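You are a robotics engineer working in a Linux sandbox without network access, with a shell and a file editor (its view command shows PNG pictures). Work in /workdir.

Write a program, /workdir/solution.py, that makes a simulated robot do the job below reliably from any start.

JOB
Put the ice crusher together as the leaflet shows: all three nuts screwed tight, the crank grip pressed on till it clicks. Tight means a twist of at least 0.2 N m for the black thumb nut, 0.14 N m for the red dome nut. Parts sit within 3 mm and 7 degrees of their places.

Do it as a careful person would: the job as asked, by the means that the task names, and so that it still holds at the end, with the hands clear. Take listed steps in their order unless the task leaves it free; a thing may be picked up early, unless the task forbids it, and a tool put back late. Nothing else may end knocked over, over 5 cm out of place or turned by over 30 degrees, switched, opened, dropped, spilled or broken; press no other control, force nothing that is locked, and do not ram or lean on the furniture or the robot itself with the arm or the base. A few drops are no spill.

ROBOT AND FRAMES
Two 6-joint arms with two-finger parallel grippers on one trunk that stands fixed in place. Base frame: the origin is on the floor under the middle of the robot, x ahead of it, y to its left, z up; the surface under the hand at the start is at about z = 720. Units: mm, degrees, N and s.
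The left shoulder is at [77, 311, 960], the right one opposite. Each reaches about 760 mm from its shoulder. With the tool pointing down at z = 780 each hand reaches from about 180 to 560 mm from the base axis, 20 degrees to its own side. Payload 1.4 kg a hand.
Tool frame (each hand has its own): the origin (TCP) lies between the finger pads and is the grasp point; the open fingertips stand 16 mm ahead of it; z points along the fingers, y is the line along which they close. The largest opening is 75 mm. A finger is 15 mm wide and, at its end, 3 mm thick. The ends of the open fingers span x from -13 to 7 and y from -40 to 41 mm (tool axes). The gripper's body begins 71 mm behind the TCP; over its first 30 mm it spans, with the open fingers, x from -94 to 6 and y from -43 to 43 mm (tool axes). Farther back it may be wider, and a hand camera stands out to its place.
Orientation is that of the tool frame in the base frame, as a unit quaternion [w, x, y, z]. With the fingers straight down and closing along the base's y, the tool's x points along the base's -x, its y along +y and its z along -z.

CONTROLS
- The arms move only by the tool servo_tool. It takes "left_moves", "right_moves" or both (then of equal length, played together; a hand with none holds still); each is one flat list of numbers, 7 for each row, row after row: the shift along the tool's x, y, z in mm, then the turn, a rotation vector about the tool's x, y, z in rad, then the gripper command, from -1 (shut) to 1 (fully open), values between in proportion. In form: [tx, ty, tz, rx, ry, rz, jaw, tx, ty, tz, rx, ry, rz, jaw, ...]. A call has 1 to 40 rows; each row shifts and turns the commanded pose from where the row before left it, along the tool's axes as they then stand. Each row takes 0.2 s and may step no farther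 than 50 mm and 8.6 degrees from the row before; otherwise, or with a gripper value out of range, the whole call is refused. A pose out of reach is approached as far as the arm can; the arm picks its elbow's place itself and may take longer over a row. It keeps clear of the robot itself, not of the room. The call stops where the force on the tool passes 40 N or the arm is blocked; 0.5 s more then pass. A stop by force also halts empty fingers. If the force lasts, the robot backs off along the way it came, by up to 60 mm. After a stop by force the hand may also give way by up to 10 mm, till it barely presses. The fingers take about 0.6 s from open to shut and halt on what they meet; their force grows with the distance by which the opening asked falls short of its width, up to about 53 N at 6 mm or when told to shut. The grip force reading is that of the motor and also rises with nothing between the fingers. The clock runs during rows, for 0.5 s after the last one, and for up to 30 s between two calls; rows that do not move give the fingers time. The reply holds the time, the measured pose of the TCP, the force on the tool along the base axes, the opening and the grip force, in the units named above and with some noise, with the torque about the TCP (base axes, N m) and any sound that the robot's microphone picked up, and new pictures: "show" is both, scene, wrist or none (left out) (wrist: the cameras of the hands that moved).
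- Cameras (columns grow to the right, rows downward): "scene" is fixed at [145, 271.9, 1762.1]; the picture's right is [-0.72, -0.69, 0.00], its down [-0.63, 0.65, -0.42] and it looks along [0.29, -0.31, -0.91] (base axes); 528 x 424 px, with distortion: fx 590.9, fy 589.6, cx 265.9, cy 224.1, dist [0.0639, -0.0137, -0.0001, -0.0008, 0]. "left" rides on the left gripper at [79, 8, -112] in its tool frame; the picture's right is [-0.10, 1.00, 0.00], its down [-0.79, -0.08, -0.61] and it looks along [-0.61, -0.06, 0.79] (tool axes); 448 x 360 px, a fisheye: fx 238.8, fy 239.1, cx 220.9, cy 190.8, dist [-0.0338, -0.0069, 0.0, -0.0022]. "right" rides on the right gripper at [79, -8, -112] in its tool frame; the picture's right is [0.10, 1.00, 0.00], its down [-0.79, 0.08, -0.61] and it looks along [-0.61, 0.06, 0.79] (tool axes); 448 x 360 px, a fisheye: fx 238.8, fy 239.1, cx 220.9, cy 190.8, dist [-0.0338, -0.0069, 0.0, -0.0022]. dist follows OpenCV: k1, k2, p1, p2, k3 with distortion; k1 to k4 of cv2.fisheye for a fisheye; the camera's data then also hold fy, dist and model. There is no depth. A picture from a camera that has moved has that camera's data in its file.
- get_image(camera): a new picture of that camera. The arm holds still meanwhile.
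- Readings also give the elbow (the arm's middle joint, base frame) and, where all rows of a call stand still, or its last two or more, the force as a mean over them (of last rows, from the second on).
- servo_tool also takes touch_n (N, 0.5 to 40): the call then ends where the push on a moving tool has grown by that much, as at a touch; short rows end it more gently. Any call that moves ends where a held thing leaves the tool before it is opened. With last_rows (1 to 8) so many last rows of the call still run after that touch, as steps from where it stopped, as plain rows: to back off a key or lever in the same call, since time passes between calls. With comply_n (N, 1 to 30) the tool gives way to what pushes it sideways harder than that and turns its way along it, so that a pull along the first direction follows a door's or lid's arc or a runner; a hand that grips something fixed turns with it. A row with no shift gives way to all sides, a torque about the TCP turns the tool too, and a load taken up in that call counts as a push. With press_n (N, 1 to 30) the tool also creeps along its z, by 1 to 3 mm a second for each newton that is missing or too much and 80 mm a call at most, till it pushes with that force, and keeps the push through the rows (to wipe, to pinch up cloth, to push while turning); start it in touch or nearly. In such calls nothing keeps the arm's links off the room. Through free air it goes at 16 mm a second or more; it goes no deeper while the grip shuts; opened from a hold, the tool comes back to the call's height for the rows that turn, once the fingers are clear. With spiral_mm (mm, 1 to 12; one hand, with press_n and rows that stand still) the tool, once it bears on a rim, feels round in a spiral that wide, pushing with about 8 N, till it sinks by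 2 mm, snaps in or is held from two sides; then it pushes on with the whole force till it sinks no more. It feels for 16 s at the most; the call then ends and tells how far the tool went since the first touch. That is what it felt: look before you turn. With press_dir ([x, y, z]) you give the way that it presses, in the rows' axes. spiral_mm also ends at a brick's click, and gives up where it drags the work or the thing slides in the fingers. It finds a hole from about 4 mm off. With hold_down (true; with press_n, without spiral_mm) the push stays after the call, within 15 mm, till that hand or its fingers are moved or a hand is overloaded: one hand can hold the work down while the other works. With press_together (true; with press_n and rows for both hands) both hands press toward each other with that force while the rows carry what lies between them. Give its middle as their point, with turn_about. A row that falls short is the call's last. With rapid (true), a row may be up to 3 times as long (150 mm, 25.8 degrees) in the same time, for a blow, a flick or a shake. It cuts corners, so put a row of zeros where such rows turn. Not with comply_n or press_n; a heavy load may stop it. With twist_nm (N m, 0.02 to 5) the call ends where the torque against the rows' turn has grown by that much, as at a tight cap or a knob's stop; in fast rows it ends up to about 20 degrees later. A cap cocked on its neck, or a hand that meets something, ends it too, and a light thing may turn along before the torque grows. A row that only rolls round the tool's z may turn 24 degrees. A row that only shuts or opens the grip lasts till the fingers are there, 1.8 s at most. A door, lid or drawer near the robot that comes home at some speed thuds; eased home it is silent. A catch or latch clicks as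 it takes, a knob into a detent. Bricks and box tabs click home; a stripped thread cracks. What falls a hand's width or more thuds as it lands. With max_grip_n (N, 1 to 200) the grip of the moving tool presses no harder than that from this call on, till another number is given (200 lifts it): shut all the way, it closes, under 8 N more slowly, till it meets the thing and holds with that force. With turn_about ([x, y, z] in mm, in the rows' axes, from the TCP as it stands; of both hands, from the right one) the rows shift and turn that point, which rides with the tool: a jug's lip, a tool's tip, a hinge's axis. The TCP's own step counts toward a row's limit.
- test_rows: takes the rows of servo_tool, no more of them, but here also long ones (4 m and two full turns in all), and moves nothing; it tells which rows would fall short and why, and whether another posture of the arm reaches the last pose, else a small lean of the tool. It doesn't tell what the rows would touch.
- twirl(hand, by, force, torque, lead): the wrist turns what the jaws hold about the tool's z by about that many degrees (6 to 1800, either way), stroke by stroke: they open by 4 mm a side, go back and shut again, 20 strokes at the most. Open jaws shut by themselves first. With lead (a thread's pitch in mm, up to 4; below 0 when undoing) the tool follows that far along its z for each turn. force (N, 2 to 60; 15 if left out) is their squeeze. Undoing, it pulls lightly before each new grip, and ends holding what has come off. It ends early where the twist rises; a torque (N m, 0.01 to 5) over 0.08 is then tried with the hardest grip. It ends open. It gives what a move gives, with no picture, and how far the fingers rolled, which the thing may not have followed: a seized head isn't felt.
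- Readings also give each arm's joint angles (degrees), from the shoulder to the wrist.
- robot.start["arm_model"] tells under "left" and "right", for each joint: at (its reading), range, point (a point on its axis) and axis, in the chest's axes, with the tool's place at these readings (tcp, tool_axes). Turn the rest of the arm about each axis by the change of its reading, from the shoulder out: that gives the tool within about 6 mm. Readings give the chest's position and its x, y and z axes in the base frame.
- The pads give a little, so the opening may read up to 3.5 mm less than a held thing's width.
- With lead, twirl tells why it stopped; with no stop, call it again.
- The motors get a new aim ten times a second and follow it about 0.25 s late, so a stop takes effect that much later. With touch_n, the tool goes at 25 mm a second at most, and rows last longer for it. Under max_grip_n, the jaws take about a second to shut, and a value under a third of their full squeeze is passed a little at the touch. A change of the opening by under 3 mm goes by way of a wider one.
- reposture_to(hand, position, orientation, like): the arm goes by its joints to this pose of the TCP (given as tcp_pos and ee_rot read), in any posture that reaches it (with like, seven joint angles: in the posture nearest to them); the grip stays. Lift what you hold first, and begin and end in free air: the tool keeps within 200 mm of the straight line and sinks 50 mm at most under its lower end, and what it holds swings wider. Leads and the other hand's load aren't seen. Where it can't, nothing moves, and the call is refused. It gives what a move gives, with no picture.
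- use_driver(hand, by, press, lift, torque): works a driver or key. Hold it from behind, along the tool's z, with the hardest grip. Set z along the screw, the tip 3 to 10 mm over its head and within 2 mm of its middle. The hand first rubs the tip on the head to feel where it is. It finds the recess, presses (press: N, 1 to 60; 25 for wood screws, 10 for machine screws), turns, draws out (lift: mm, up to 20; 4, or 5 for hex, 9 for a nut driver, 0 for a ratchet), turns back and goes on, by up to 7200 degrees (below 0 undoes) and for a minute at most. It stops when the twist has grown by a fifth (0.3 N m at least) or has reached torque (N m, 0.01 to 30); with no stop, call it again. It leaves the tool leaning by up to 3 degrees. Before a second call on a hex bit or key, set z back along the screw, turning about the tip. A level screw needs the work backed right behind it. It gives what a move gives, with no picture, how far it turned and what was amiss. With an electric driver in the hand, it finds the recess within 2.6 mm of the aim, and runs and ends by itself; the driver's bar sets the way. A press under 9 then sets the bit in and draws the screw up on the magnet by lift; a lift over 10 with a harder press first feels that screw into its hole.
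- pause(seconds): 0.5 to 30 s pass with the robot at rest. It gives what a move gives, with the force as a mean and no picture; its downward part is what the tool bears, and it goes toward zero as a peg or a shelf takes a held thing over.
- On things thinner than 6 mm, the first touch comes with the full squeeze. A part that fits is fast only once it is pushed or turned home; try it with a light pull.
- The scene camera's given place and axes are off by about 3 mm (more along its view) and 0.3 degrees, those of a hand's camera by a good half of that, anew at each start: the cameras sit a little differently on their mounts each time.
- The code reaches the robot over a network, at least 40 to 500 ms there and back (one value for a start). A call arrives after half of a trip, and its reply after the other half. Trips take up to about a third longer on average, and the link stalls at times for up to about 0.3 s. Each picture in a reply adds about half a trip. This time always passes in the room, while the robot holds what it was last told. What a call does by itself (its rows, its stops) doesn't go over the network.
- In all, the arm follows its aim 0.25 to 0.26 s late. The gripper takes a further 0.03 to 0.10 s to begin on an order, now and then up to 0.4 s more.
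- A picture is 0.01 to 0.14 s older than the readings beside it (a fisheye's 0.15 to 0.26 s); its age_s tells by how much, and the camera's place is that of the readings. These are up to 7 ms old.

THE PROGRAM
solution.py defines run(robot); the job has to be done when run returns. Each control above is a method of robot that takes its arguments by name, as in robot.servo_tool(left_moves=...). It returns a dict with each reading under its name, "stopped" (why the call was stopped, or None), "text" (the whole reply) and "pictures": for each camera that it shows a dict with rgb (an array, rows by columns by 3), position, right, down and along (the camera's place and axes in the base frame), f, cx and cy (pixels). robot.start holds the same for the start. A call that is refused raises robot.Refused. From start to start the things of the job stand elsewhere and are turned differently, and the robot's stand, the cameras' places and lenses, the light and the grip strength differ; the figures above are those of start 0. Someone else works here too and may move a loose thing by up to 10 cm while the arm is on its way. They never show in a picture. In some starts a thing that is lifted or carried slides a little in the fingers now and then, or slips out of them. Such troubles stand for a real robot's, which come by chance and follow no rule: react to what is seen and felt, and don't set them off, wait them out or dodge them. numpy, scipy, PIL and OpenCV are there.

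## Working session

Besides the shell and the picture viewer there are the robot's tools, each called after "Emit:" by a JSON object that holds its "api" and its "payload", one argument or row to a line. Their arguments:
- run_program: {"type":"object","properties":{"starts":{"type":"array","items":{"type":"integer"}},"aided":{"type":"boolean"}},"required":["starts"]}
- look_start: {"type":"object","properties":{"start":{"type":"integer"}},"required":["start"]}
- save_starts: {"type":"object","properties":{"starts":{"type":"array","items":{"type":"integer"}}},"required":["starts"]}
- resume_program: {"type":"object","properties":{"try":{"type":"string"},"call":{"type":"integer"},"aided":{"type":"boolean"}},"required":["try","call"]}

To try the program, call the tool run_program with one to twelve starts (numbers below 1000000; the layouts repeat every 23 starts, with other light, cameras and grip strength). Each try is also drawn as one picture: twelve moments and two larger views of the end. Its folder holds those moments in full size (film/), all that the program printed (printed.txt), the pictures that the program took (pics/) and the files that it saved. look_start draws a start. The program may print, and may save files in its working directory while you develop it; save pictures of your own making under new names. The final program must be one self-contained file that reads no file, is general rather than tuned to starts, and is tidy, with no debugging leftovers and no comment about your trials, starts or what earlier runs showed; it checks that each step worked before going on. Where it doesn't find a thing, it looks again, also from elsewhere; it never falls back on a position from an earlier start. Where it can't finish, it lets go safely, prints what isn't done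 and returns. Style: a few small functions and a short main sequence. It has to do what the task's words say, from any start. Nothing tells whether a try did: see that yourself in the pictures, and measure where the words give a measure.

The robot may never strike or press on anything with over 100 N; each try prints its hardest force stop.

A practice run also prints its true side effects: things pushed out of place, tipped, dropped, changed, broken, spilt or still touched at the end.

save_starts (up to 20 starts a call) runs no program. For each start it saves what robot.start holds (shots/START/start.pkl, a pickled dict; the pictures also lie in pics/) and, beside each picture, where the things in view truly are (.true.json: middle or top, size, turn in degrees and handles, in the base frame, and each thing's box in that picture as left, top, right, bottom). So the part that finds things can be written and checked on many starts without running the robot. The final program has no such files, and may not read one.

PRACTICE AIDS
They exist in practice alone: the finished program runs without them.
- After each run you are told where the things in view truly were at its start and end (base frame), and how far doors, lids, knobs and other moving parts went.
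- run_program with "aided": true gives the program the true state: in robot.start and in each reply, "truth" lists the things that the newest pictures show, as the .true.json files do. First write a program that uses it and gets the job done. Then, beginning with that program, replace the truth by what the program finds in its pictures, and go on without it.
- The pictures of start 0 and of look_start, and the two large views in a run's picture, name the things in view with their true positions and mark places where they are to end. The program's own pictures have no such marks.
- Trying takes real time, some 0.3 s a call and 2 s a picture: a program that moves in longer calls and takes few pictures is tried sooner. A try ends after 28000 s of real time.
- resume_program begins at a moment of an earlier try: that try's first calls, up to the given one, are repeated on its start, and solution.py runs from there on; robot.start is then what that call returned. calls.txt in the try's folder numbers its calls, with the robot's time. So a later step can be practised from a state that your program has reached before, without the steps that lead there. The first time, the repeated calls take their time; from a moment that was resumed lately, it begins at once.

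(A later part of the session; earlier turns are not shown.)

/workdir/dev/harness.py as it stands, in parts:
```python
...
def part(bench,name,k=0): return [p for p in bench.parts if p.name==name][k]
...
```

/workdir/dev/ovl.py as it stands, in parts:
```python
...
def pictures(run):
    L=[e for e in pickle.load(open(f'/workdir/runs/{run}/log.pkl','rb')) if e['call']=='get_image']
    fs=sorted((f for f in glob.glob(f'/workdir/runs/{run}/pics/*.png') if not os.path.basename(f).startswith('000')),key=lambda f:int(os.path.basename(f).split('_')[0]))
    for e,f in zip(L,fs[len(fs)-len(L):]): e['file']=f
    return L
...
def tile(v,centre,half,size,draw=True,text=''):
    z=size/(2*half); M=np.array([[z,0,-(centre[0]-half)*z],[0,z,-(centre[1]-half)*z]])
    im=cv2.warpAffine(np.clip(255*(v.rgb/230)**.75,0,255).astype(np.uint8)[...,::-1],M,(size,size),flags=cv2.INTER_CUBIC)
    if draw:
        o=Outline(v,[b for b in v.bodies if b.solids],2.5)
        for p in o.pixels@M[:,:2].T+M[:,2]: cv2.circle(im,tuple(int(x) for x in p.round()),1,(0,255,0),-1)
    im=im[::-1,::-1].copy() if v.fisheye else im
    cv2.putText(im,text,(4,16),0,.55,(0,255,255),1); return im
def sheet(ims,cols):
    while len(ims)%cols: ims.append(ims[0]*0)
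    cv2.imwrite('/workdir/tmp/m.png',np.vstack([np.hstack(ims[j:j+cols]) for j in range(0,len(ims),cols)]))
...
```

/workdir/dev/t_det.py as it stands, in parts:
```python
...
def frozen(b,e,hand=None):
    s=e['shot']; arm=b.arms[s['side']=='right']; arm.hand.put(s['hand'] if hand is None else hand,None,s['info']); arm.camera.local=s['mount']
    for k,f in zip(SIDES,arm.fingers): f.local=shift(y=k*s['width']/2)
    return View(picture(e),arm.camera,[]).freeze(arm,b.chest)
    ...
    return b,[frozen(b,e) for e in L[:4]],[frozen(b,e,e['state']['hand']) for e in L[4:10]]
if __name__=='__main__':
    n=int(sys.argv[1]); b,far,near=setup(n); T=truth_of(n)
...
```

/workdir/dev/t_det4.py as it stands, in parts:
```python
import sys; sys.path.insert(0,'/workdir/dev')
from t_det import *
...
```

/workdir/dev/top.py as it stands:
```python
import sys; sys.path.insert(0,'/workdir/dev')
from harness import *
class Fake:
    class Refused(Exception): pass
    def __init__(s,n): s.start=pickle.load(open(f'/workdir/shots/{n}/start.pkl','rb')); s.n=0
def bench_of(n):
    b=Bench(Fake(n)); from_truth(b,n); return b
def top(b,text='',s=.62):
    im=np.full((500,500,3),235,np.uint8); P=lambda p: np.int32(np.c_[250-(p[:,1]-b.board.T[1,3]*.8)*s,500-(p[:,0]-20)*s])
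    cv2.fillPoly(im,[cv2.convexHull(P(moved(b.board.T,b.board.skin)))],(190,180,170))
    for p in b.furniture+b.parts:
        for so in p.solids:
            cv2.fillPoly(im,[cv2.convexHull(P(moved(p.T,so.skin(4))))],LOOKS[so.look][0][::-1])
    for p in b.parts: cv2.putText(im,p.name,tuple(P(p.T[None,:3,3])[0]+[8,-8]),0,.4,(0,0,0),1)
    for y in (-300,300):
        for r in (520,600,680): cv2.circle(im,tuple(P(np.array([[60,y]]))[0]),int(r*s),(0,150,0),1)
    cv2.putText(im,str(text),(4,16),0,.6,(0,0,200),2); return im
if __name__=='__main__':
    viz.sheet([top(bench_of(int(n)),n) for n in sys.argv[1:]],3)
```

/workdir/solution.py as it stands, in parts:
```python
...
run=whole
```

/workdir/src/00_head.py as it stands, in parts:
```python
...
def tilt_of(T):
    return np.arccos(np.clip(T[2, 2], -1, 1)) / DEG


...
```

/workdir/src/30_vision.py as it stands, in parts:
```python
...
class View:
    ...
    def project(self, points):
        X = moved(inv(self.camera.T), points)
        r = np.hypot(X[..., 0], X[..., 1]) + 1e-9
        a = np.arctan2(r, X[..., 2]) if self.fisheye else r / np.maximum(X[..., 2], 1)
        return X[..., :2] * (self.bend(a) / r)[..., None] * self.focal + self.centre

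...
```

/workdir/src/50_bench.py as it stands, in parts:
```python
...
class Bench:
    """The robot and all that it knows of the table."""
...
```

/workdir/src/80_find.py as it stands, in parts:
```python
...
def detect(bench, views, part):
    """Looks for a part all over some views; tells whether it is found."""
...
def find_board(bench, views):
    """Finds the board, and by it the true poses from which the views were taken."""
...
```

View /workdir/tmp/m.png

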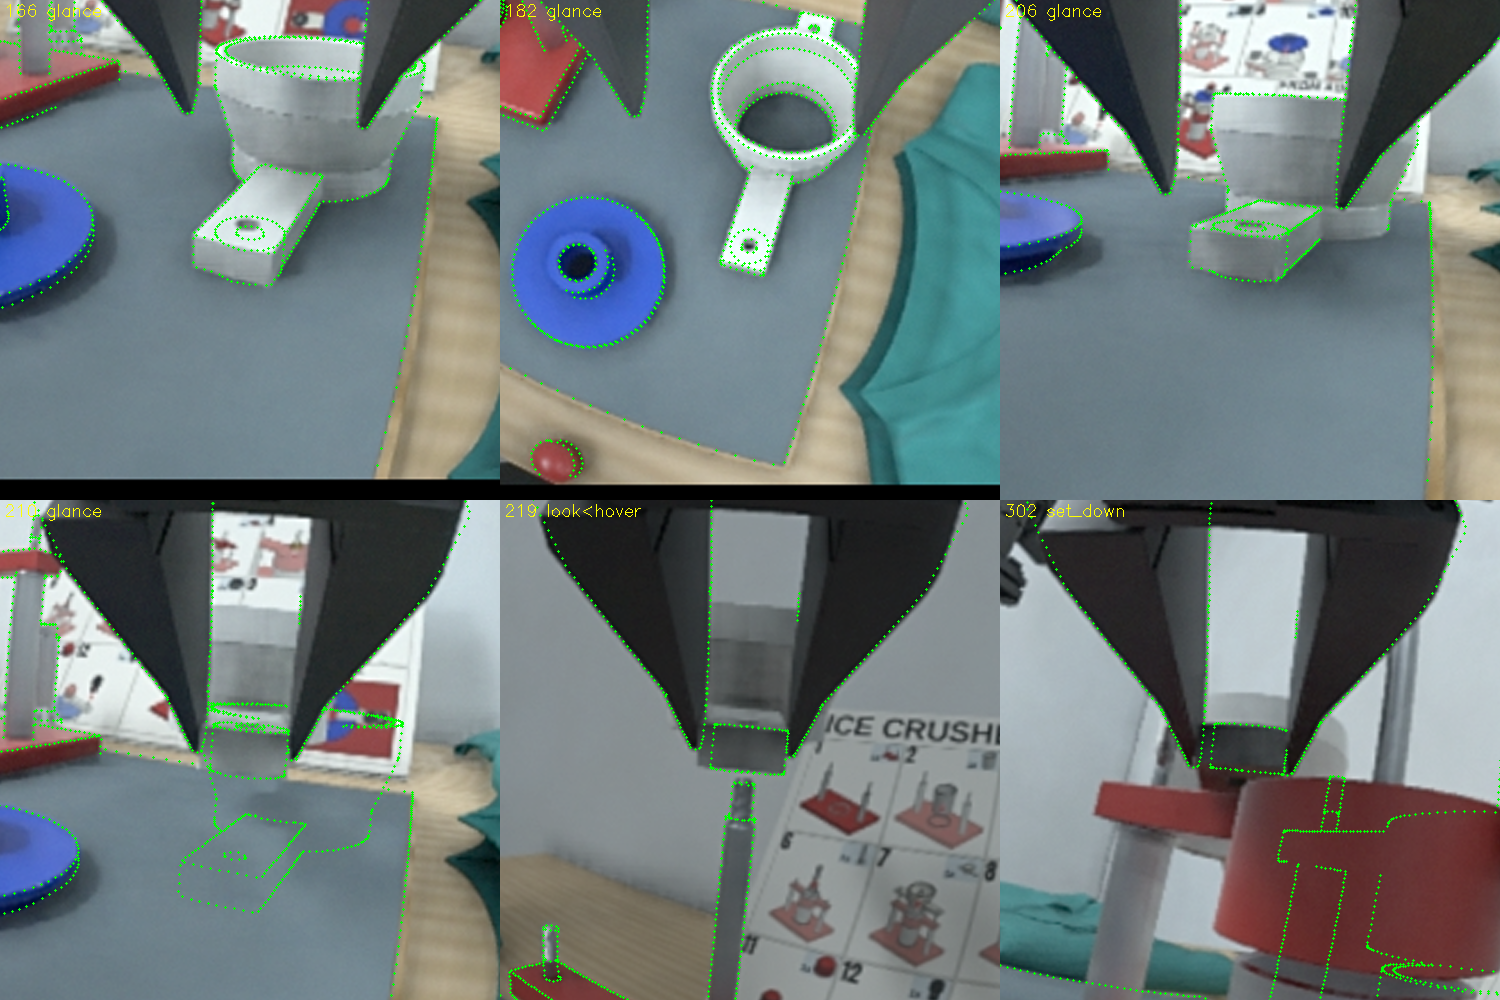

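```bash
cd /workdir; cat dev/t_det4.py; cat > dev/t_det7.py <<'E'
import sys; sys.path.insert(0,'/workdir/dev')
from t_det import *
def setup(run):
    n=int(run.split('start')[1]); b=Bench(Fake(n%23)); L=pictures(run)
    far=[frozen(b,e) for e in L[:4]]; near=[frozen(b,e,e['state']['hand']) for e in L[4:10]]
    return n,b,far,near
if __name__=='__main__':
    n,b,far,near=setup(sys.argv[1]); find_board(b,far); V=far+near
    for p in b.parts: p.put(b.board.T)
    for name in EASIEST_FIRST[:5]:
        p=b.part(name); detect(b,V,p); print(name,[(round(f.support,2),round(f.score,2),f.T[:3,3].round().tolist(),round(tilt_of(f.T))) for f in sorted(b.results,key=lambda f:-f.support)[:4]])
    ims=[]
    for v in V:
        c=v.project(np.array([[618,175,726.]]))[0]; ims.append(tile(v,c,40,300,False))
    sheet(ims,5)
E
python3 dev/t_det7.py 028_start23
```

```text
import sys; sys.path.insert(0,'/workdir/dev')
from t_det import *
ORDER=['stand','housing','lid','hopper','bush','dome','grip','nut','nut','cup','ring','crank','rotor']
for n in map(int,sys.argv[1:]):
    b,far,near=setup(n); T=truth_of(n); t=next(t for t in T if NAMES[t['name']]=='board'); t0=time.time()
    find_board(b,far); close=[frozen(b,e,e['state']['hand']) for e in pictures('025_start%d'%n)[10:11]]; G=shift(*t['centre'][:2],720)@spin(2,t['yaw'])@inv(b.board.T)
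    print('==',n,'board',(b.board.T[:2,3]-t['centre'][:2]).round(),round(wrap(heading(b.board.T[:2,0])-t['yaw']),1))
    for x in [b.board]+[v.camera.parent for v in far]: x.local=G@x.local
    for name in sorted([p.name for p in b.parts],key=EASIEST_FIRST.index):
        p=next(p for p in b.parts if p.name==name and p.info is None and not hasattr(p,'tried')); p.tried=1
        ok=detect(b,far+near+close,p); lat=b; ts=[t for t in T if NAMES[t['name']]==p.name]
        if name in('nut','dome'): print('     ',name,[t['tilt'] for t in ts],[('%d'%tilt_of(r[1]),'%.2f %.0f %.2f'%(r[0],r[2],r[3])) for r in b.results if np.linalg.norm(moved(r[1],p.middle)-moved(p.T,p.middle))<12])
        err=lambda P: min((np.linalg.norm(moved(P,[31.5*(name=='crank'),0,MID[name]])-t['centre']),t['tilt'],t['yaw']) for t in ts)
        e=err(p.T); good=[r for r in lat.results if err(r[1])[0]<8 and abs(tilt_of(r[1])-err(r[1])[1])<30]; bad=[r for r in lat.results if not any(r is g for g in good)]
        f=lambda rs: '%.2f/%.2f'%max([(r[0],r[3]) for r in rs],key=lambda r:r[0]+r[1]/2) if rs else '-'
        flag=not ok or e[0]>6 or abs(tilt_of(p.T)-e[1])>8
        if flag or os.environ.get('ALL') or bad and good and max(r[0]+r[3]/2 for r in bad)>max(r[0]+r[3]/2 for r in good)-(.05 if name=='nut' else .15): print('  ','!!' if flag else '  ',name,ok,'err %.0f tilt %.0f/%d'%(e[0],tilt_of(p.T),e[1]),'good',f(good),'bad',f(bad),len(lat.results))
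    print('   %.0fs'%(time.time()-t0))
stand [(np.float64(0.6), np.float64(0.61), [482.0, 13.0, 729.0], 0)]
housing [(np.float64(0.29), np.float64(0.26), [466.0, 259.0, 728.0], 1), (np.float64(0.14), np.float64(0.14), [411.0, 244.0, 729.0], 1), (np.float64(0.14), np.float64(0.09), [631.0, -172.0, 739.0], 23), (np.float64(0.13), np.float64(0.1), [632.0, -252.0, 737.0], 23)]
lid [(np.float64(0.83), np.float64(0.62), [348.0, -154.0, 729.0], 1)]
hopper [(np.float64(0.9), np.float64(0.29), [470.0, -233.0, 728.0], 1)]
bush [(np.float64(0.42), np.float64(0.04), [390.0, -234.0, 729.0], 1), (np.float64(0.24), np.float64(0.04), [259.0, -39.0, 737.0], 81), (np.float64(0.21), np.float64(0.04), [259.0, -36.0, 737.0], 91), (np.float64(0.18), np.float64(0.04), [579.0, 117.0, 729.0], 1)]
```

View /workdir/tmp/m.png

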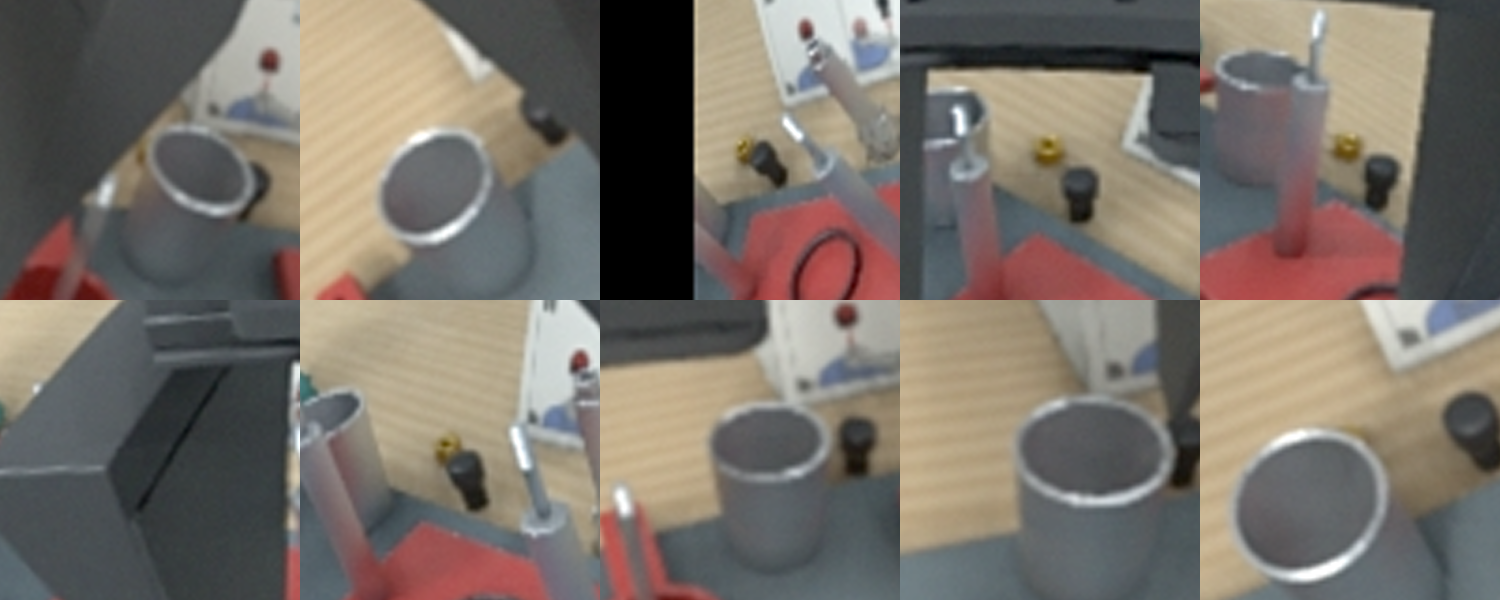

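```bash
cd /workdir; cut -c1-150 runs/028_start23/dev.txt | grep -v 'look_over' | sed -n '/== 5 hopper/,$p' | head -30; echo; cut -c1-150 runs/028_start24/dev.txt | grep -v 'look_over' | sed -n '/== 2 bush/,/== 3 ring/p' | awk 'NR<45'
```

```text
== 5 hopper c427 t1055 cpu 217
 take hopper c427 t1055 right pitch 30 at [469.8 -233.2 729.0] q [ 18.  43.  92.  35. -28.  75.]
  look c432 t1068 glance r hopper sup 0.03 d[1.9 -1.3 0.0 -0.0 -0.0 0.0] err[-26.2 -370.5 -16.0] tilt 88/0 yaw -47
Setback: the hopper is not where it should be.
  look c437 t1078 glance r stand sup 0.51 d[0.7 1.6 0.0 0.0 -0.0 0.3] err[0.7 -1.2 -0.5] tilt 0/0
  look c440 t1084 glance r hopper sup 0.00 d[0.0 -0.0 0.0 0.0 0.0 -0.0] err[-28.2 -369.2 -16.0] tilt 88/0 yaw -47
 search hopper c440 t1084
 detect hopper True c449 t1100 [481.3 201.3 747.2] tilt 32 best 0.31
 take hopper c449 t1100 left pitch 30 at [481.3 201.3 747.2] q [ -4.  36. 102.  17. -13. -49.]
  look c454 t1119 glance l hopper sup 0.02 d[-2.6 -1.9 -1.9 7.8 -9.7 2.4] err[-22.9 72.2 -0.6] tilt 88/25 yaw -35
Setback: the hopper is not where it should be.
  look c461 t1132 glance r stand sup 0.49 d[-0.0 0.1 0.0 0.0 -0.0 -0.0] err[0.7 -1.3 -0.5] tilt 0/0
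  look c466 t1145 glance l hopper sup 0.04 d[-0.8 -0.6 -0.4 8.8 -4.2 3.2] err[-18.8 74.3 0.2] tilt 88/23 yaw -37
 search hopper c466 t1145
 detect hopper False c475 t1158 [480.6 200.5 747.2] tilt 23 best 0.22
 detect hopper True c497 t1208 [509.0 131.6 729.0] tilt 0 best 0.31
 take hopper c497 t1208 left pitch 30 at [509.0 131.6 729.0] q [-12.  51.  78.  31. -24.  46.]
  look c500 t1224 glance l hopper sup 0.12 d[-2.4 3.5 -0.0 -0.0 0.0 -2.4] err[6.9 -5.7 -16.0] tilt 88/0 yaw 23
Setback: the hopper is not where it should be.
  look c507 t1240 glance r stand sup 0.52 d[0.1 0.1 0.0 0.0 -0.0 0.0] err[0.8 -1.4 -0.5] tilt 0/0
  look c512 t1253 glance l hopper sup 0.22 d[-5.1 0.4 -0.0 -0.0 -0.0 -5.1] err[9.1 -9.2 -16.0] tilt 88/0 yaw 21
 take hopper c512 t1253 left pitch 30 at [507.1 126.8 729.0] q [-14.  44.  92.  16. -14.  21.]
  look c515 t1259 glance l hopper sup 0.17 d[-0.1 -1.5 0.0 0.0 -0.0 -1.1] err[10.5 -9.9 -16.0] tilt 88/0 yaw 20
  look c520 t1266 glance l hopper sup 0.13 d[-3.0 -2.0 0.0 0.0 -0.0 -4.4] err[11.1 -10.4 -16.0] tilt 90/0 yaw 17
Setback: the hopper is not where it should be.
  look c529 t1284 glance r stand sup 0.51 d[0.1 0.1 0.0 0.0 -0.0 -0.1] err[0.9 -1.5 -0.5] tilt 0/0
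  look c534 t1297 glance l hopper sup 0.21 d[-3.1 2.1 -0.0 -0.0 -0.0 -1.4] err[8.3 -8.9 -17.0] tilt 90/0 yaw 19
 take hopper c534 t1297 left pitch 42 at [505.3 124.1 729.0] q [-12.  40. 106.  -4. -20.  21.]
  look c537 t1304 glance l hopper sup 0.12 d[3.9 0.0 0.0 -0.0 0.0 1.3] err[1.9 -3.3 -21.0] tilt 99/0 yaw 16
Setback: the hopper is not where it should be.

== 2 bush c110 t280 cpu 106
 take bush c110 t280 right pitch 42 at [468.9 144.1 729.0] q [48. 63. 68.  6. -2.  3.]
  ! follow c111 left hand out of reach, approached as far as the arm can: row 22 (row 22: joint 4 at its end (1 is at the shou
Setback: the left arm fell short.
  look c117 t298 glance r stand sup 0.50 d[0.3 0.4 -0.0 -0.0 0.0 0.4] err[-1.6 -5.8 -0.5] tilt 0/0
  look c122 t309 glance l bush sup 0.57 d[-0.7 -0.3 -0.0 0.0 -0.0 -0.0] err[-3.4 -4.2 -0.0] tilt 0/0
 take bush c122 t309 right pitch 42 at [468.6 144.8 729.0] q [48. 64. 68.  6. -2.  3.]
  look c127 t325 glance r bush sup 0.56 d[1.1 0.4 -0.0 0.0 0.0 -0.0] err[-3.0 -5.3 -0.0] tilt 0/0
  look c132 t332 glance r bush sup 0.46 d[-0.4 0.4 -0.0 -0.0 -0.0 -0.0] err[-2.7 -4.9 -0.0] tilt 0/0
Setback: the fingers missed the bush.
  look c144 t351 glance r stand sup 0.48 d[0.1 0.1 0.0 0.0 0.0 -0.0] err[-1.5 -5.9 -0.5] tilt 0/0
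  look c149 t362 glance l bush sup 0.60 d[1.4 -3.5 -0.0 0.0 0.0 0.0] err[-3.2 -3.5 -0.0] tilt 0/0
 take bush c149 t362 right pitch 52 at [465.8 142.6 729.0] q [ 48.  59.  84. -16.  -3.   3.]
  look c154 t379 glance r bush sup 0.47 d[1.2 -0.0 -0.0 0.0 0.0 -0.0] err[-3.3 -4.7 -0.0] tilt 0/0
  look c159 t386 glance r bush sup 0.35 d[-0.3 0.7 -0.0 -0.0 0.0 -0.0] err[-2.7 -4.4 -0.0] tilt 0/0
  look c165 t394 glance r bush sup 0.40 d[0.3 0.1 1.8 -0.0 -0.3 -0.0] err[-3.3 -5.4 0.5] tilt 2/0
  width 18.0
  look c168 t400 look<approach r bush sup 0.49 d[0.0 0.0 0.0 0.0 0.0 0.0] err[-6.0 -7.2 1.8] tilt 1/5 st 0.46[-2.0 -5.7]
  q [ 32.  14. 101.  12.  -1.   2.]
  look c172 t405 look<hover r bush sup 0.53 d[0.9 0.7 0.3 0.5 0.3 0.0] err[-4.9 -8.5 1.8] tilt 4/1 st 0.47[-2.5 -5.6]
   lean [-1.4 0.2] rise 0.5
  look c179 t419 look<peck r bush sup 0.44 d[0.3 0.3 0.4 0.0 0.2 0.0] err[-4.9 -8.0 1.7] tilt 3/0 st 0.46[-3.2 -6.2]
   touch [-2.4 -1.8]
   lean [-2.6 -0.1] rise 1.0
  look c187 t436 look<peck r bush sup 0.46 d[-0.2 -0.2 0.1 -0.2 0.5 0.0] err[-4.1 -7.8 1.4] tilt 3/1 st 0.46[-2.3 -6.2]
   zig [-2.5 -1.0] rise 1.5
   lean [4.1 2.7] rise -7.9
   lean [4.2 2.4] rise -22.8
  look c197 t460 look<peck r bush sup 0.41 d[-0.2 -0.1 0.0 0.5 0.8 0.0] err[-3.5 -7.6 2.0] tilt 2/4 st 0.46[-0.8 -5.8]
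   lean [-0.1 -1.7] rise 1.5
  look c203 t472 look<peck r bush sup 0.43 d[0.0 -0.0 -0.0 -0.1 0.2 0.0] err[-4.2 -5.8 1.5] tilt 2/1 st 0.46[-1.6 -5.5]
   zig [-2.7 -0.4] rise 1.4
   lean [-2.6 0.8] rise 1.0
  look c212 t495 look<peck r bush sup 0.44 d[-0.1 -0.1 0.0 -0.2 0.2 0.0] err[-3.3 -6.1 1.2] tilt 1/1 st 0.46[-1.4 -5.7]
   zig [-2.3 -0.6] rise 1.6
   lean [2.6 0.6] rise -12.5
   lean [4.1 1.4] rise -28.0
  look c221 t518 look<peck r bush sup 0.43 d[-0.2 -0.1 0.1 0.7 0.8 0.0] err[-4.1 -6.5 1.8] tilt 4/5 st 0.43[-0.9 -5.0]
   lean [1.4 2.9] rise -9.4
   lean [2.3 3.3] rise -22.8
  look c228 t532 look<peck r bush sup 0.38 d[-0.2 -0.1 0.1 0.2 0.9 0.0] err[-3.2 -7.2 2.4] tilt 3/4 st 0.48[-0.5 -5.5]
   lean [4.5 2.8] rise -9.1
   lean [4.5 2.8] rise -22.3
  look c232 t539 look<peck r bush sup 0.38 d[-0.2 -0.1 0.1 0.4 0.8 0.0] err[-3.4 -7.5 1.6] tilt 3/4 st 0.46[-0.4 -5.6]
```

```bash
cd /workdir; cat > dev/seg.sh <<'E'
#!/bin/bash
# seg.sh run step [lines] [skip]
cd /workdir; grep -v 'look_over' runs/$1/dev.txt | sed -n "/^== $2 /,/^== $(($2+1)) /p" | sed -E 's/^ +look (c[0-9]+) t([0-9]+) (look<)?/ \1 \2 /; s/-0\.0/0/g; s/([[ ])0\.0/\10/g; s/ d\[[^]]*\]//' | cut -c1-150 | tail -n +$((${4:-0}+1)) | head -${3:-60}
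E
chmod +x dev/seg.sh; dev/seg.sh 028_start24 9 30; dev/seg.sh 028_start28 9 50
```

```text
== 9 crank c978 t2236 cpu 235
 take crank c978 t2236 right pitch 30 at [302.4 -64.8 730.2] q [ 37.  29. 126.  16.  30. -85.]
 c981 2245 glance r crank sup 0.78 err[-4.3 -5.4 0.7] tilt 1/2 yaw 0
 c983 2248 glance r crank sup 0.77 err[-5.0 -4.9 0.1] tilt 1/2 yaw 0
 c987 2254 glance r crank sup 0.86 err[-3.4 -4.3 0.3] tilt 1/2 yaw -1
  width 21.0
 c990 2261 approach r crank sup 0.36 err[-1.6 -4.2 0.2] tilt 2/1 yaw -2 st 0.49[-3.4 -4.3]
  q [ 29.  36.  57.  61.  18. -30.]
 c996 2269 hover r crank sup 0.31 err[-1.6 -4.3 0.1] tilt 1/0 yaw -2 st 0.46[-3.5 -5.1]
 c1000 2274 hover r crank sup 0.29 err[-1.7 -4.5 -0.2] tilt 1/0 yaw -2 st 0.45[-3.5 -4.7]
   lean [-0.4 1.4] rise -0.9
 c1003 2280 peck r crank sup 0.32 err[-1.9 -4.8 -0.3] tilt 2/1 yaw -2 st 0.46[-3.4 -5.4]
   touch [-0.2 0.1]
   zig [-2.0 -1.3] rise -0.5
   lean [-0.9 0.1] rise -0.4
 c1010 2299 peck r crank sup 0.31 err[-1.5 -4.2 0.2] tilt 2/0 yaw -2 st 0.44[-3.3 -5.3]
   zig [-2.0 -0.3] rise -0.4
   lean [1.5 0] rise 0.3
 c1019 2322 peck r crank sup 0.32 err[-1.5 -4.4 -0.2] tilt 2/1 yaw -2 st 0.46[-3.3 -5.4]
   zig [-0.2 -0.4] rise -0.1
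 c1024 2334 hover r crank sup 0.33 err[-2.0 -3.9 -0.2] tilt 2/1 yaw -2 st 0.46[-3.4 -4.8]
   lean [2.1 1.2] rise -0.7
 c1031 2350 peck r crank sup 0.30 err[-1.8 -4.2 -0.3] tilt 3/1 yaw -2 st 0.47[-3.5 -4.9]
   zig [0.7 1.4] rise -4.6
   lean [-0.3 1.0] rise -9.6
   lowered 1.5
 c1038 2367 check_seat<release r crank sup 0.33 err[-2.5 -4.6 -1.7] tilt 5/5 yaw 1 st 0.45[-3.3 -5.2]
== 10 dome c1038 t2367 cpu 245
== 9 crank c710 t1777 cpu 233
 take crank c710 t1777 left pitch 42 at [332.4 -25.5 729.2] q [-62.  51.  88.  46.  44. -95.]
 c713 1785 glance l crank sup 0.62 err[-3.2 -2.6 0.7] tilt 0/4 yaw -1
 c715 1788 glance l crank sup 0.56 err[-4.8 -3.6 1.3] tilt 0/5 yaw -0
 c721 1798 glance l crank sup 0.49 err[-2.5 -3.6 2.7] tilt 1/4 yaw 1
  width 21.2
 c724 1807 approach l crank sup 0.32 err[-2.1 3.1 2.9] tilt 3/2 yaw 1 st 0.59[2.6 -5.1]
  q [-30.  29.  74.  39. -18.  27.]
 c730 1816 hover l crank sup 0.28 err[-1.8 3.1 3.3] tilt 2/2 yaw 0 st 0.46[2.5 -4.2]
 c736 1826 hover l crank sup 0.26 err[0.6 3.3 2.0] tilt 1/2 yaw 1 st 0.50[2.0 -4.4]
   lean [-6.4 5.5] rise 1.0
 c743 1840 peck l crank sup 0.22 err[-0.5 3.3 2.7] tilt 1/2 yaw 2 st 0.44[1.5 -3.6]
   touch [-6.4 9.2]
 c750 1850 hover l crank sup 0.21 err[0.5 1.2 1.5] tilt 1/0 yaw 0 st 0.50[1.3 -3.8]
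   lean [-2.2 1.1] rise 10.5
 c757 1866 peck l crank sup 0.24 err[0.8 0.9 1.4] tilt 2/2 yaw 0 st 0.50[1.0 -4.0]
 c764 1877 hover l crank sup 0.20 err[-0.2 1.3 1.7] tilt 2/1 yaw 1 st 0.50[1.2 -3.6]
   lean [1.6 -0.8] rise 0.5
 c771 1894 peck l crank sup 0.21 err[0.1 1.3 0.8] tilt 1/1 yaw 0 st 0.50[0.9 -3.2]
   zig [-0.2 1.6] rise 1.1
 c779 1912 hover l crank sup 0.22 err[1.0 -0.3 0.8] tilt 2/1 yaw -1 st 0.51[0.6 -4.3]
   lean [-0.9 0] rise 0
 c786 1927 peck l crank sup 0.21 err[1.1 0.7 0] tilt 2/1 yaw -1 st 0.53[0.7 -3.3]
   zig [0 1.9] rise 1.1
   lean [-0.4 0.4] rise 1.2
 c795 1952 peck l crank sup 0.22 err[0.2 1.1 0.3] tilt 2/2 yaw -1 st 0.51[0.6 -3.4]
   zig [-0.7 1.1] rise 1.4
   lean [1.0 -0.5] rise 1.4
 c803 1975 peck l crank sup 0.24 err[0.5 1.6 1.1] tilt 3/3 yaw -0 st 0.52[0.9 -3.0]
   zig [-0.1 1.2] rise 1.7
 c808 1988 hover l crank sup 0.26 err[-3.7 5.1 3.8] tilt 1/2 yaw 2 st 0.49[0.9 -4.6]
   lean [2.2 -4.6] rise 1.9
 c815 2003 peck l crank sup 0.25 err[-3.5 5.1 2.8] tilt 1/1 yaw 2 st 0.51[0.8 -3.5]
   lean [2.0 -4.3] rise 2.8
 c823 2019 peck l crank sup 0.28 err[-3.3 4.5 2.5] tilt 3/2 yaw 1 st 0.49[0.8 -3.8]
   lean [0.4 -4.2] rise 2.8
 c831 2038 peck l crank sup 0.31 err[-1.7 3.7 1.8] tilt 6/5 yaw 1 st 0.49[1.0 -3.8]
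 c838 2049 hover l crank sup 0.28 err[0.4 6.2 4.4] tilt 2/2 yaw 2 st 0.49[1.2 -3.9]
   lean [-1.2 -5.0] rise 2.2
 c845 2063 peck l crank sup 0.28 err[0.7 5.9 2.6] tilt 4/2 yaw 4 st 0.53[0.9 -3.9]
   lean [-1.4 -4.0] rise 2.9
 c853 2082 peck l crank sup 0.30 err[-0.2 5.5 2.8] tilt 5/3 yaw 3 st 0.51[0.8 -4.0]
   lean [-1.1 -3.8] rise 3.1
 c861 2098 peck l crank sup 0.27 err[0 5.9 2.7] tilt 7/6 yaw 2 st 0.48[0.8 -4.3]
 c868 2110 hover l crank sup 0.31 err[-2.6 1.9 2.9] tilt 2/2 yaw 1 st 0.47[1.6 -4.6]
   lean [1.5 -2.0] rise 1.3
 c875 2125 peck l crank sup 0.31 err[-2.5 1.6 1.7] tilt 2/2 yaw 1 st 0.48[1.2 -4.5]
   zig [1.2 -1.3] rise 2.2
   lean [1.0 -1.5] rise 1.9
 c884 2150 peck l crank sup 0.32 err[-2.6 1.6 2.2] tilt 3/3 yaw 0 st 0.48[0.3 -3.8]
```

```bash
cd /workdir; ls; wc -l src/*; cat dev/tr.py; cat dev/sum.sh dev/seg.sh
```

```text
dev
pics
runs
shots
solution.py
src
start0
tmp
   88 src/00_head.py
  159 src/10_solids.py
   88 src/20_parts.py
  219 src/30_vision.py
  221 src/40_arm.py
  161 src/50_bench.py
  280 src/60_plan.py
  384 src/70_hands.py
  188 src/80_find.py
  142 src/90_main.py
 1930 total
"""wraps the program's functions with terse logging"""
from harness import *
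import functools
def truth_for(b,p):
    for e in b.robot.log[::-1]:
        if e['call']=='get_image':
            c=moved(p.T,np.array([31.5*(p.name=='crank'),0,MID[p.name]])); ts=[t for t in e['rep'].get('truth') or [] if NAMES.get(t['name'])==p.name]
            if not ts: return None,None
            t=min(ts,key=lambda t:np.linalg.norm(t['centre']-c)); return t,c-t['centre']
def f1(v): return '['+' '.join('%.1f'%x for x in np.ravel(v))+']'
def wrap_(owner,name,before=None,after=None):
    f=getattr(owner,name)
    @functools.wraps(f)
    def g(*a,**k):
        if before: before(*a,**k)
        r=f(*a,**k)
        if after: after(r,*a,**k)
        return r
    setattr(owner,name,g)
def now(b): return 'c%d t%.0f'%(b.robot.n,max(a.reply['time_s'] for a in b.arms))
def after_look(v,b,arm,*subs):
    who=sys._getframe(2).f_code.co_name
    if who=='watch': who=sys._getframe(3).f_code.co_name+'<'+sys._getframe(4).f_code.co_name
    s='  look %s %s %s'%(now(b),who,arm.side[0])
    if subs:
        p=subs[-1]; t,e=truth_for(b,p); ray=unit(p.T[:3,3]-v.camera.T[:3,3])
        s+=' %s sup %.2f d%s'%(p.name,support([v],p),f1(to_twist(inv(p.belief)@p.local)))
        if t: s+=' err%s tilt %d/%.0f'%(f1(e),t['tilt'],tilt_of(p.T))+(' yaw %.0f'%wrap(heading(p.T[:2,0])-t['yaw'],180) if p.name in('housing','hopper','crank') else '')
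        if len(subs)>1: st=b.part('stand'); s+=' st %.2f'%support([v],*[x for x in b.parts if st in x.chain()]); t,e=truth_for(b,st); s+=f1(e[:2]) if t else ''
    print(s)
    b.robot.log[-1]['state']=dict(n=b.robot.n,who=who,cam=v.camera.T,hand=arm.hand.T,width=arm.width,side=arm.side,board=b.board.T,parts=[(p.name,p.T,bool(b.holder(p))) for p in b.known],sub=b.known.index(subs[-1]) if subs and subs[-1] in b.known else None)
wrap_(S.Bench,'look',None,after_look)
def after_send(r,arm,*a,**k):
    x=[l[:110] for l in extra(arm.reply) if 'mean force' not in l and 'stops so far' not in l and 'torque grew' not in l]
    if x: print('  !',sys._getframe(2).f_code.co_name,'c%d'%arm.robot.n,*x)
wrap_(S.Arm,'send',None,after_send)
wrap_(S,'take',lambda b,arm,p,G: print(' take',p.name,now(b),arm.side,'pitch %.0f'%(180-tilt_of(G)),'at',f1(p.T[:3,3]),'q',arm.model.joints_for(p.T@G).round()),lambda r,b,arm,p,G: print('  width',arm.width))
wrap_(S.Fitting,'approach',None,lambda r,f: print('  q',f.arm.q.round()))
def after_lean(r,arm,drop,push,swing=None):
    f=sys._getframe(2).f_locals.get('self')
    if isinstance(f,S.Fitting): m=f.misses(); print('   %s %s rise %.1f'%('zig' if swing is not None else 'lean',f1(m[:,:2]),f.rise()-f.kind.entry))
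wrap_(S.Arm,'lean',None,after_lean)
wrap_(S.Fitting,'touch',None,lambda r,f: print('   touch',f1(f.misses()[:,:2])))
wrap_(S.Fitting,'lower',None,lambda r,f: print('   lowered %.1f'%f.rise()))
def after_bear(r,arm,push):
    f=sys._getframe(2).f_locals.get('fitting')
    if f: print('   bear',push,f1(f.misses()),'F',arm.force if hasattr(arm,'force') else arm.reply[arm.side+'_contact_force'])
wrap_(S.Arm,'bear',None,after_bear)
wrap_(S.Screwing,'reach',lambda s: print('  screw',s.arm.side,'pitch %.0f'%(180-tilt_of(s.pinch)),s.first,s.last))
wrap_(S.Screwing,'stroke',None,lambda r,s: print('   stroke',r,'M %.2f w %.1f'%(s.arm.twist,s.arm.width)))
def after_wring(r,s): print('   wring',r,now(s.bench),[e['rep'][s.arm.side+'_moment'][2] for e in s.bench.robot.log[-14:] if e['call']=='servo_tool'])
wrap_(S.Screwing,'wring',None,after_wring)
def before_install(b,name,x):
    k=list(STEPS).index((name,x)); print('==',k,name,now(b),'cpu %.0f'%time.process_time()); b.results=None; checkpoint(b,k); b.robot.save()
wrap_(S,'install',before_install)
def all_truth(b):
    out={}
    for e in b.robot.log:
        for t in e['rep'].get('truth') or []:
            if t['name'] in NAMES: out.setdefault(NAMES[t['name']],[]).append(t)
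    return out
def after_detect(r,b,views,p):
    if sys._getframe(2).f_code.co_name=='survey' and r: return
    print(' detect',p.name,r,now(b),f1(p.T[:3,3]),'tilt %.0f'%tilt_of(p.T),'best %.2f'%max([f.support for f in b.results]+[0]))
wrap_(S,'detect',None,after_detect)
def after_survey(r,b):
    T=all_truth(b); s=' survey '+now(b)
    for p in b.parts:
        c=moved(p.T,np.array([31.5*(p.name=='crank'),0,MID[p.name]])); t=min(T.get(p.name,[])[::-1],key=lambda t:np.linalg.norm(t['centre']-c),default=None)
        s+=' %s %s'%(p.name,'LOST' if p not in b.known else '?' if not t else '%.0f'%np.linalg.norm(t['centre']-c)+(' (tilt %.0f/%.0f)'%(t['tilt'],tilt_of(p.T)))*bool(t['tilt']>3 or tilt_of(p.T)>3))
    print(s)
wrap_(S,'survey',None,after_survey)
wrap_(S,'set_down',lambda b,arm,T: print(' set_down',arm.load.name,now(b),f1(T[:3,3]),'pitch %.0f'%(180-tilt_of(T))))
wrap_(S,'drag',lambda b,st,berth: print(' drag',now(b),f1(st.T[:2,3]),'%.0f'%heading(st.T[:2,0]),'to',f1(berth[:2,3]),'%.0f'%heading(berth[:2,0])))
wrap_(S,'search',lambda b,p: print(' search',p.name,now(b)))
def whole(robot):
    robot=begin(robot)
    try: S.run(robot)
    except Exception:
        import traceback; traceback.print_exc(file=sys.stdout); raise
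    finally: robot.save()
def onward(robot,run,k,call,upto=12):
    robot=begin(robot,call); b=restore(robot,run,k)
    try:
        for step in STEPS[k:upto]: S.install(b,*step)
        print('done')
    except Setback as e: print('Stopped',e)
    except Exception:
        import traceback; traceback.print_exc(file=sys.stdout); raise
    finally: robot.save()
    S.stand_clear(b); robot.save()
def after_shoot(v,b,arm): b.robot.log[-1]['shot']=dict(q=arm.q,hand=arm.hand.T,info=arm.hand.info,mount=arm.camera.local,width=arm.width,side=arm.side)
wrap_(S.Bench,'shoot',None,after_shoot)
def port(old,robot):
    """a new Bench from an old checkpoint"""
    st=robot.start; robot.start=pickle.load(open('/workdir/shots/23/start.pkl','rb')); b=S.Bench(robot); robot.start=st; b.board.put(old.board.T,None,S.FLAT); m={}
    for a,o in zip(b.arms,old.arms): a.model=o.model; a.camera.local=o.camera.local; a.friction=o.friction; a.command=o.command; a.jaw=o.jaw; a.read(robot.start); m[o.hand]=a.hand
    for p in old.parts: m[p]=Body(p.name,SHAPES[p.name]); b.parts.append(m[p])
    for p in old.parts:
        if p.parent is None: m[p].put(p.T,None,S.FLAT)
        elif p.parent.name=='hand': m[p].put(p.local,m[p.parent],S.IN_HAND); b.holder(m[p]).load=m[p]
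    for p in old.parts:
        if p.parent is not None and p.parent.name=='stand':
            k=S.KINDS[p.name]; base=b.part(k.base); L=inv(base.T)@b.part('stand').T@p.belief; m[p].put(shift(L[0,3]*(p.name=='nut'),0,k.seat)@spin(2,heading(L[:2,0])),base,S.SEATED)
    return b
#!/bin/bash
cd /workdir; for d in runs/$1_start*; do echo "### $d"; grep -E '^(==|Setback|Stopped|The ice| survey| drag|Traceback|[A-Za-z]*Error| search)' $d/dev.txt | sed -E 's/^== ([0-9]+) ([a-z]+) c([0-9]+) t([0-9]+) cpu ([0-9]+)/[\1 \2 c\3 t\4]/' | tr '\n' ' ' | cut -c1-${2:-2500}; echo; done
#!/bin/bash
# seg.sh run step [lines] [skip]
cd /workdir; grep -v 'look_over' runs/$1/dev.txt | sed -n "/^== $2 /,/^== $(($2+1)) /p" | sed -E 's/^ +look (c[0-9]+) t([0-9]+) (look<)?/ \1 \2 /; s/-0\.0/0/g; s/([[ ])0\.0/\10/g; s/ d\[[^]]*\]//' | cut -c1-150 | tail -n +$((${4:-0}+1)) | head -${3:-60}
```

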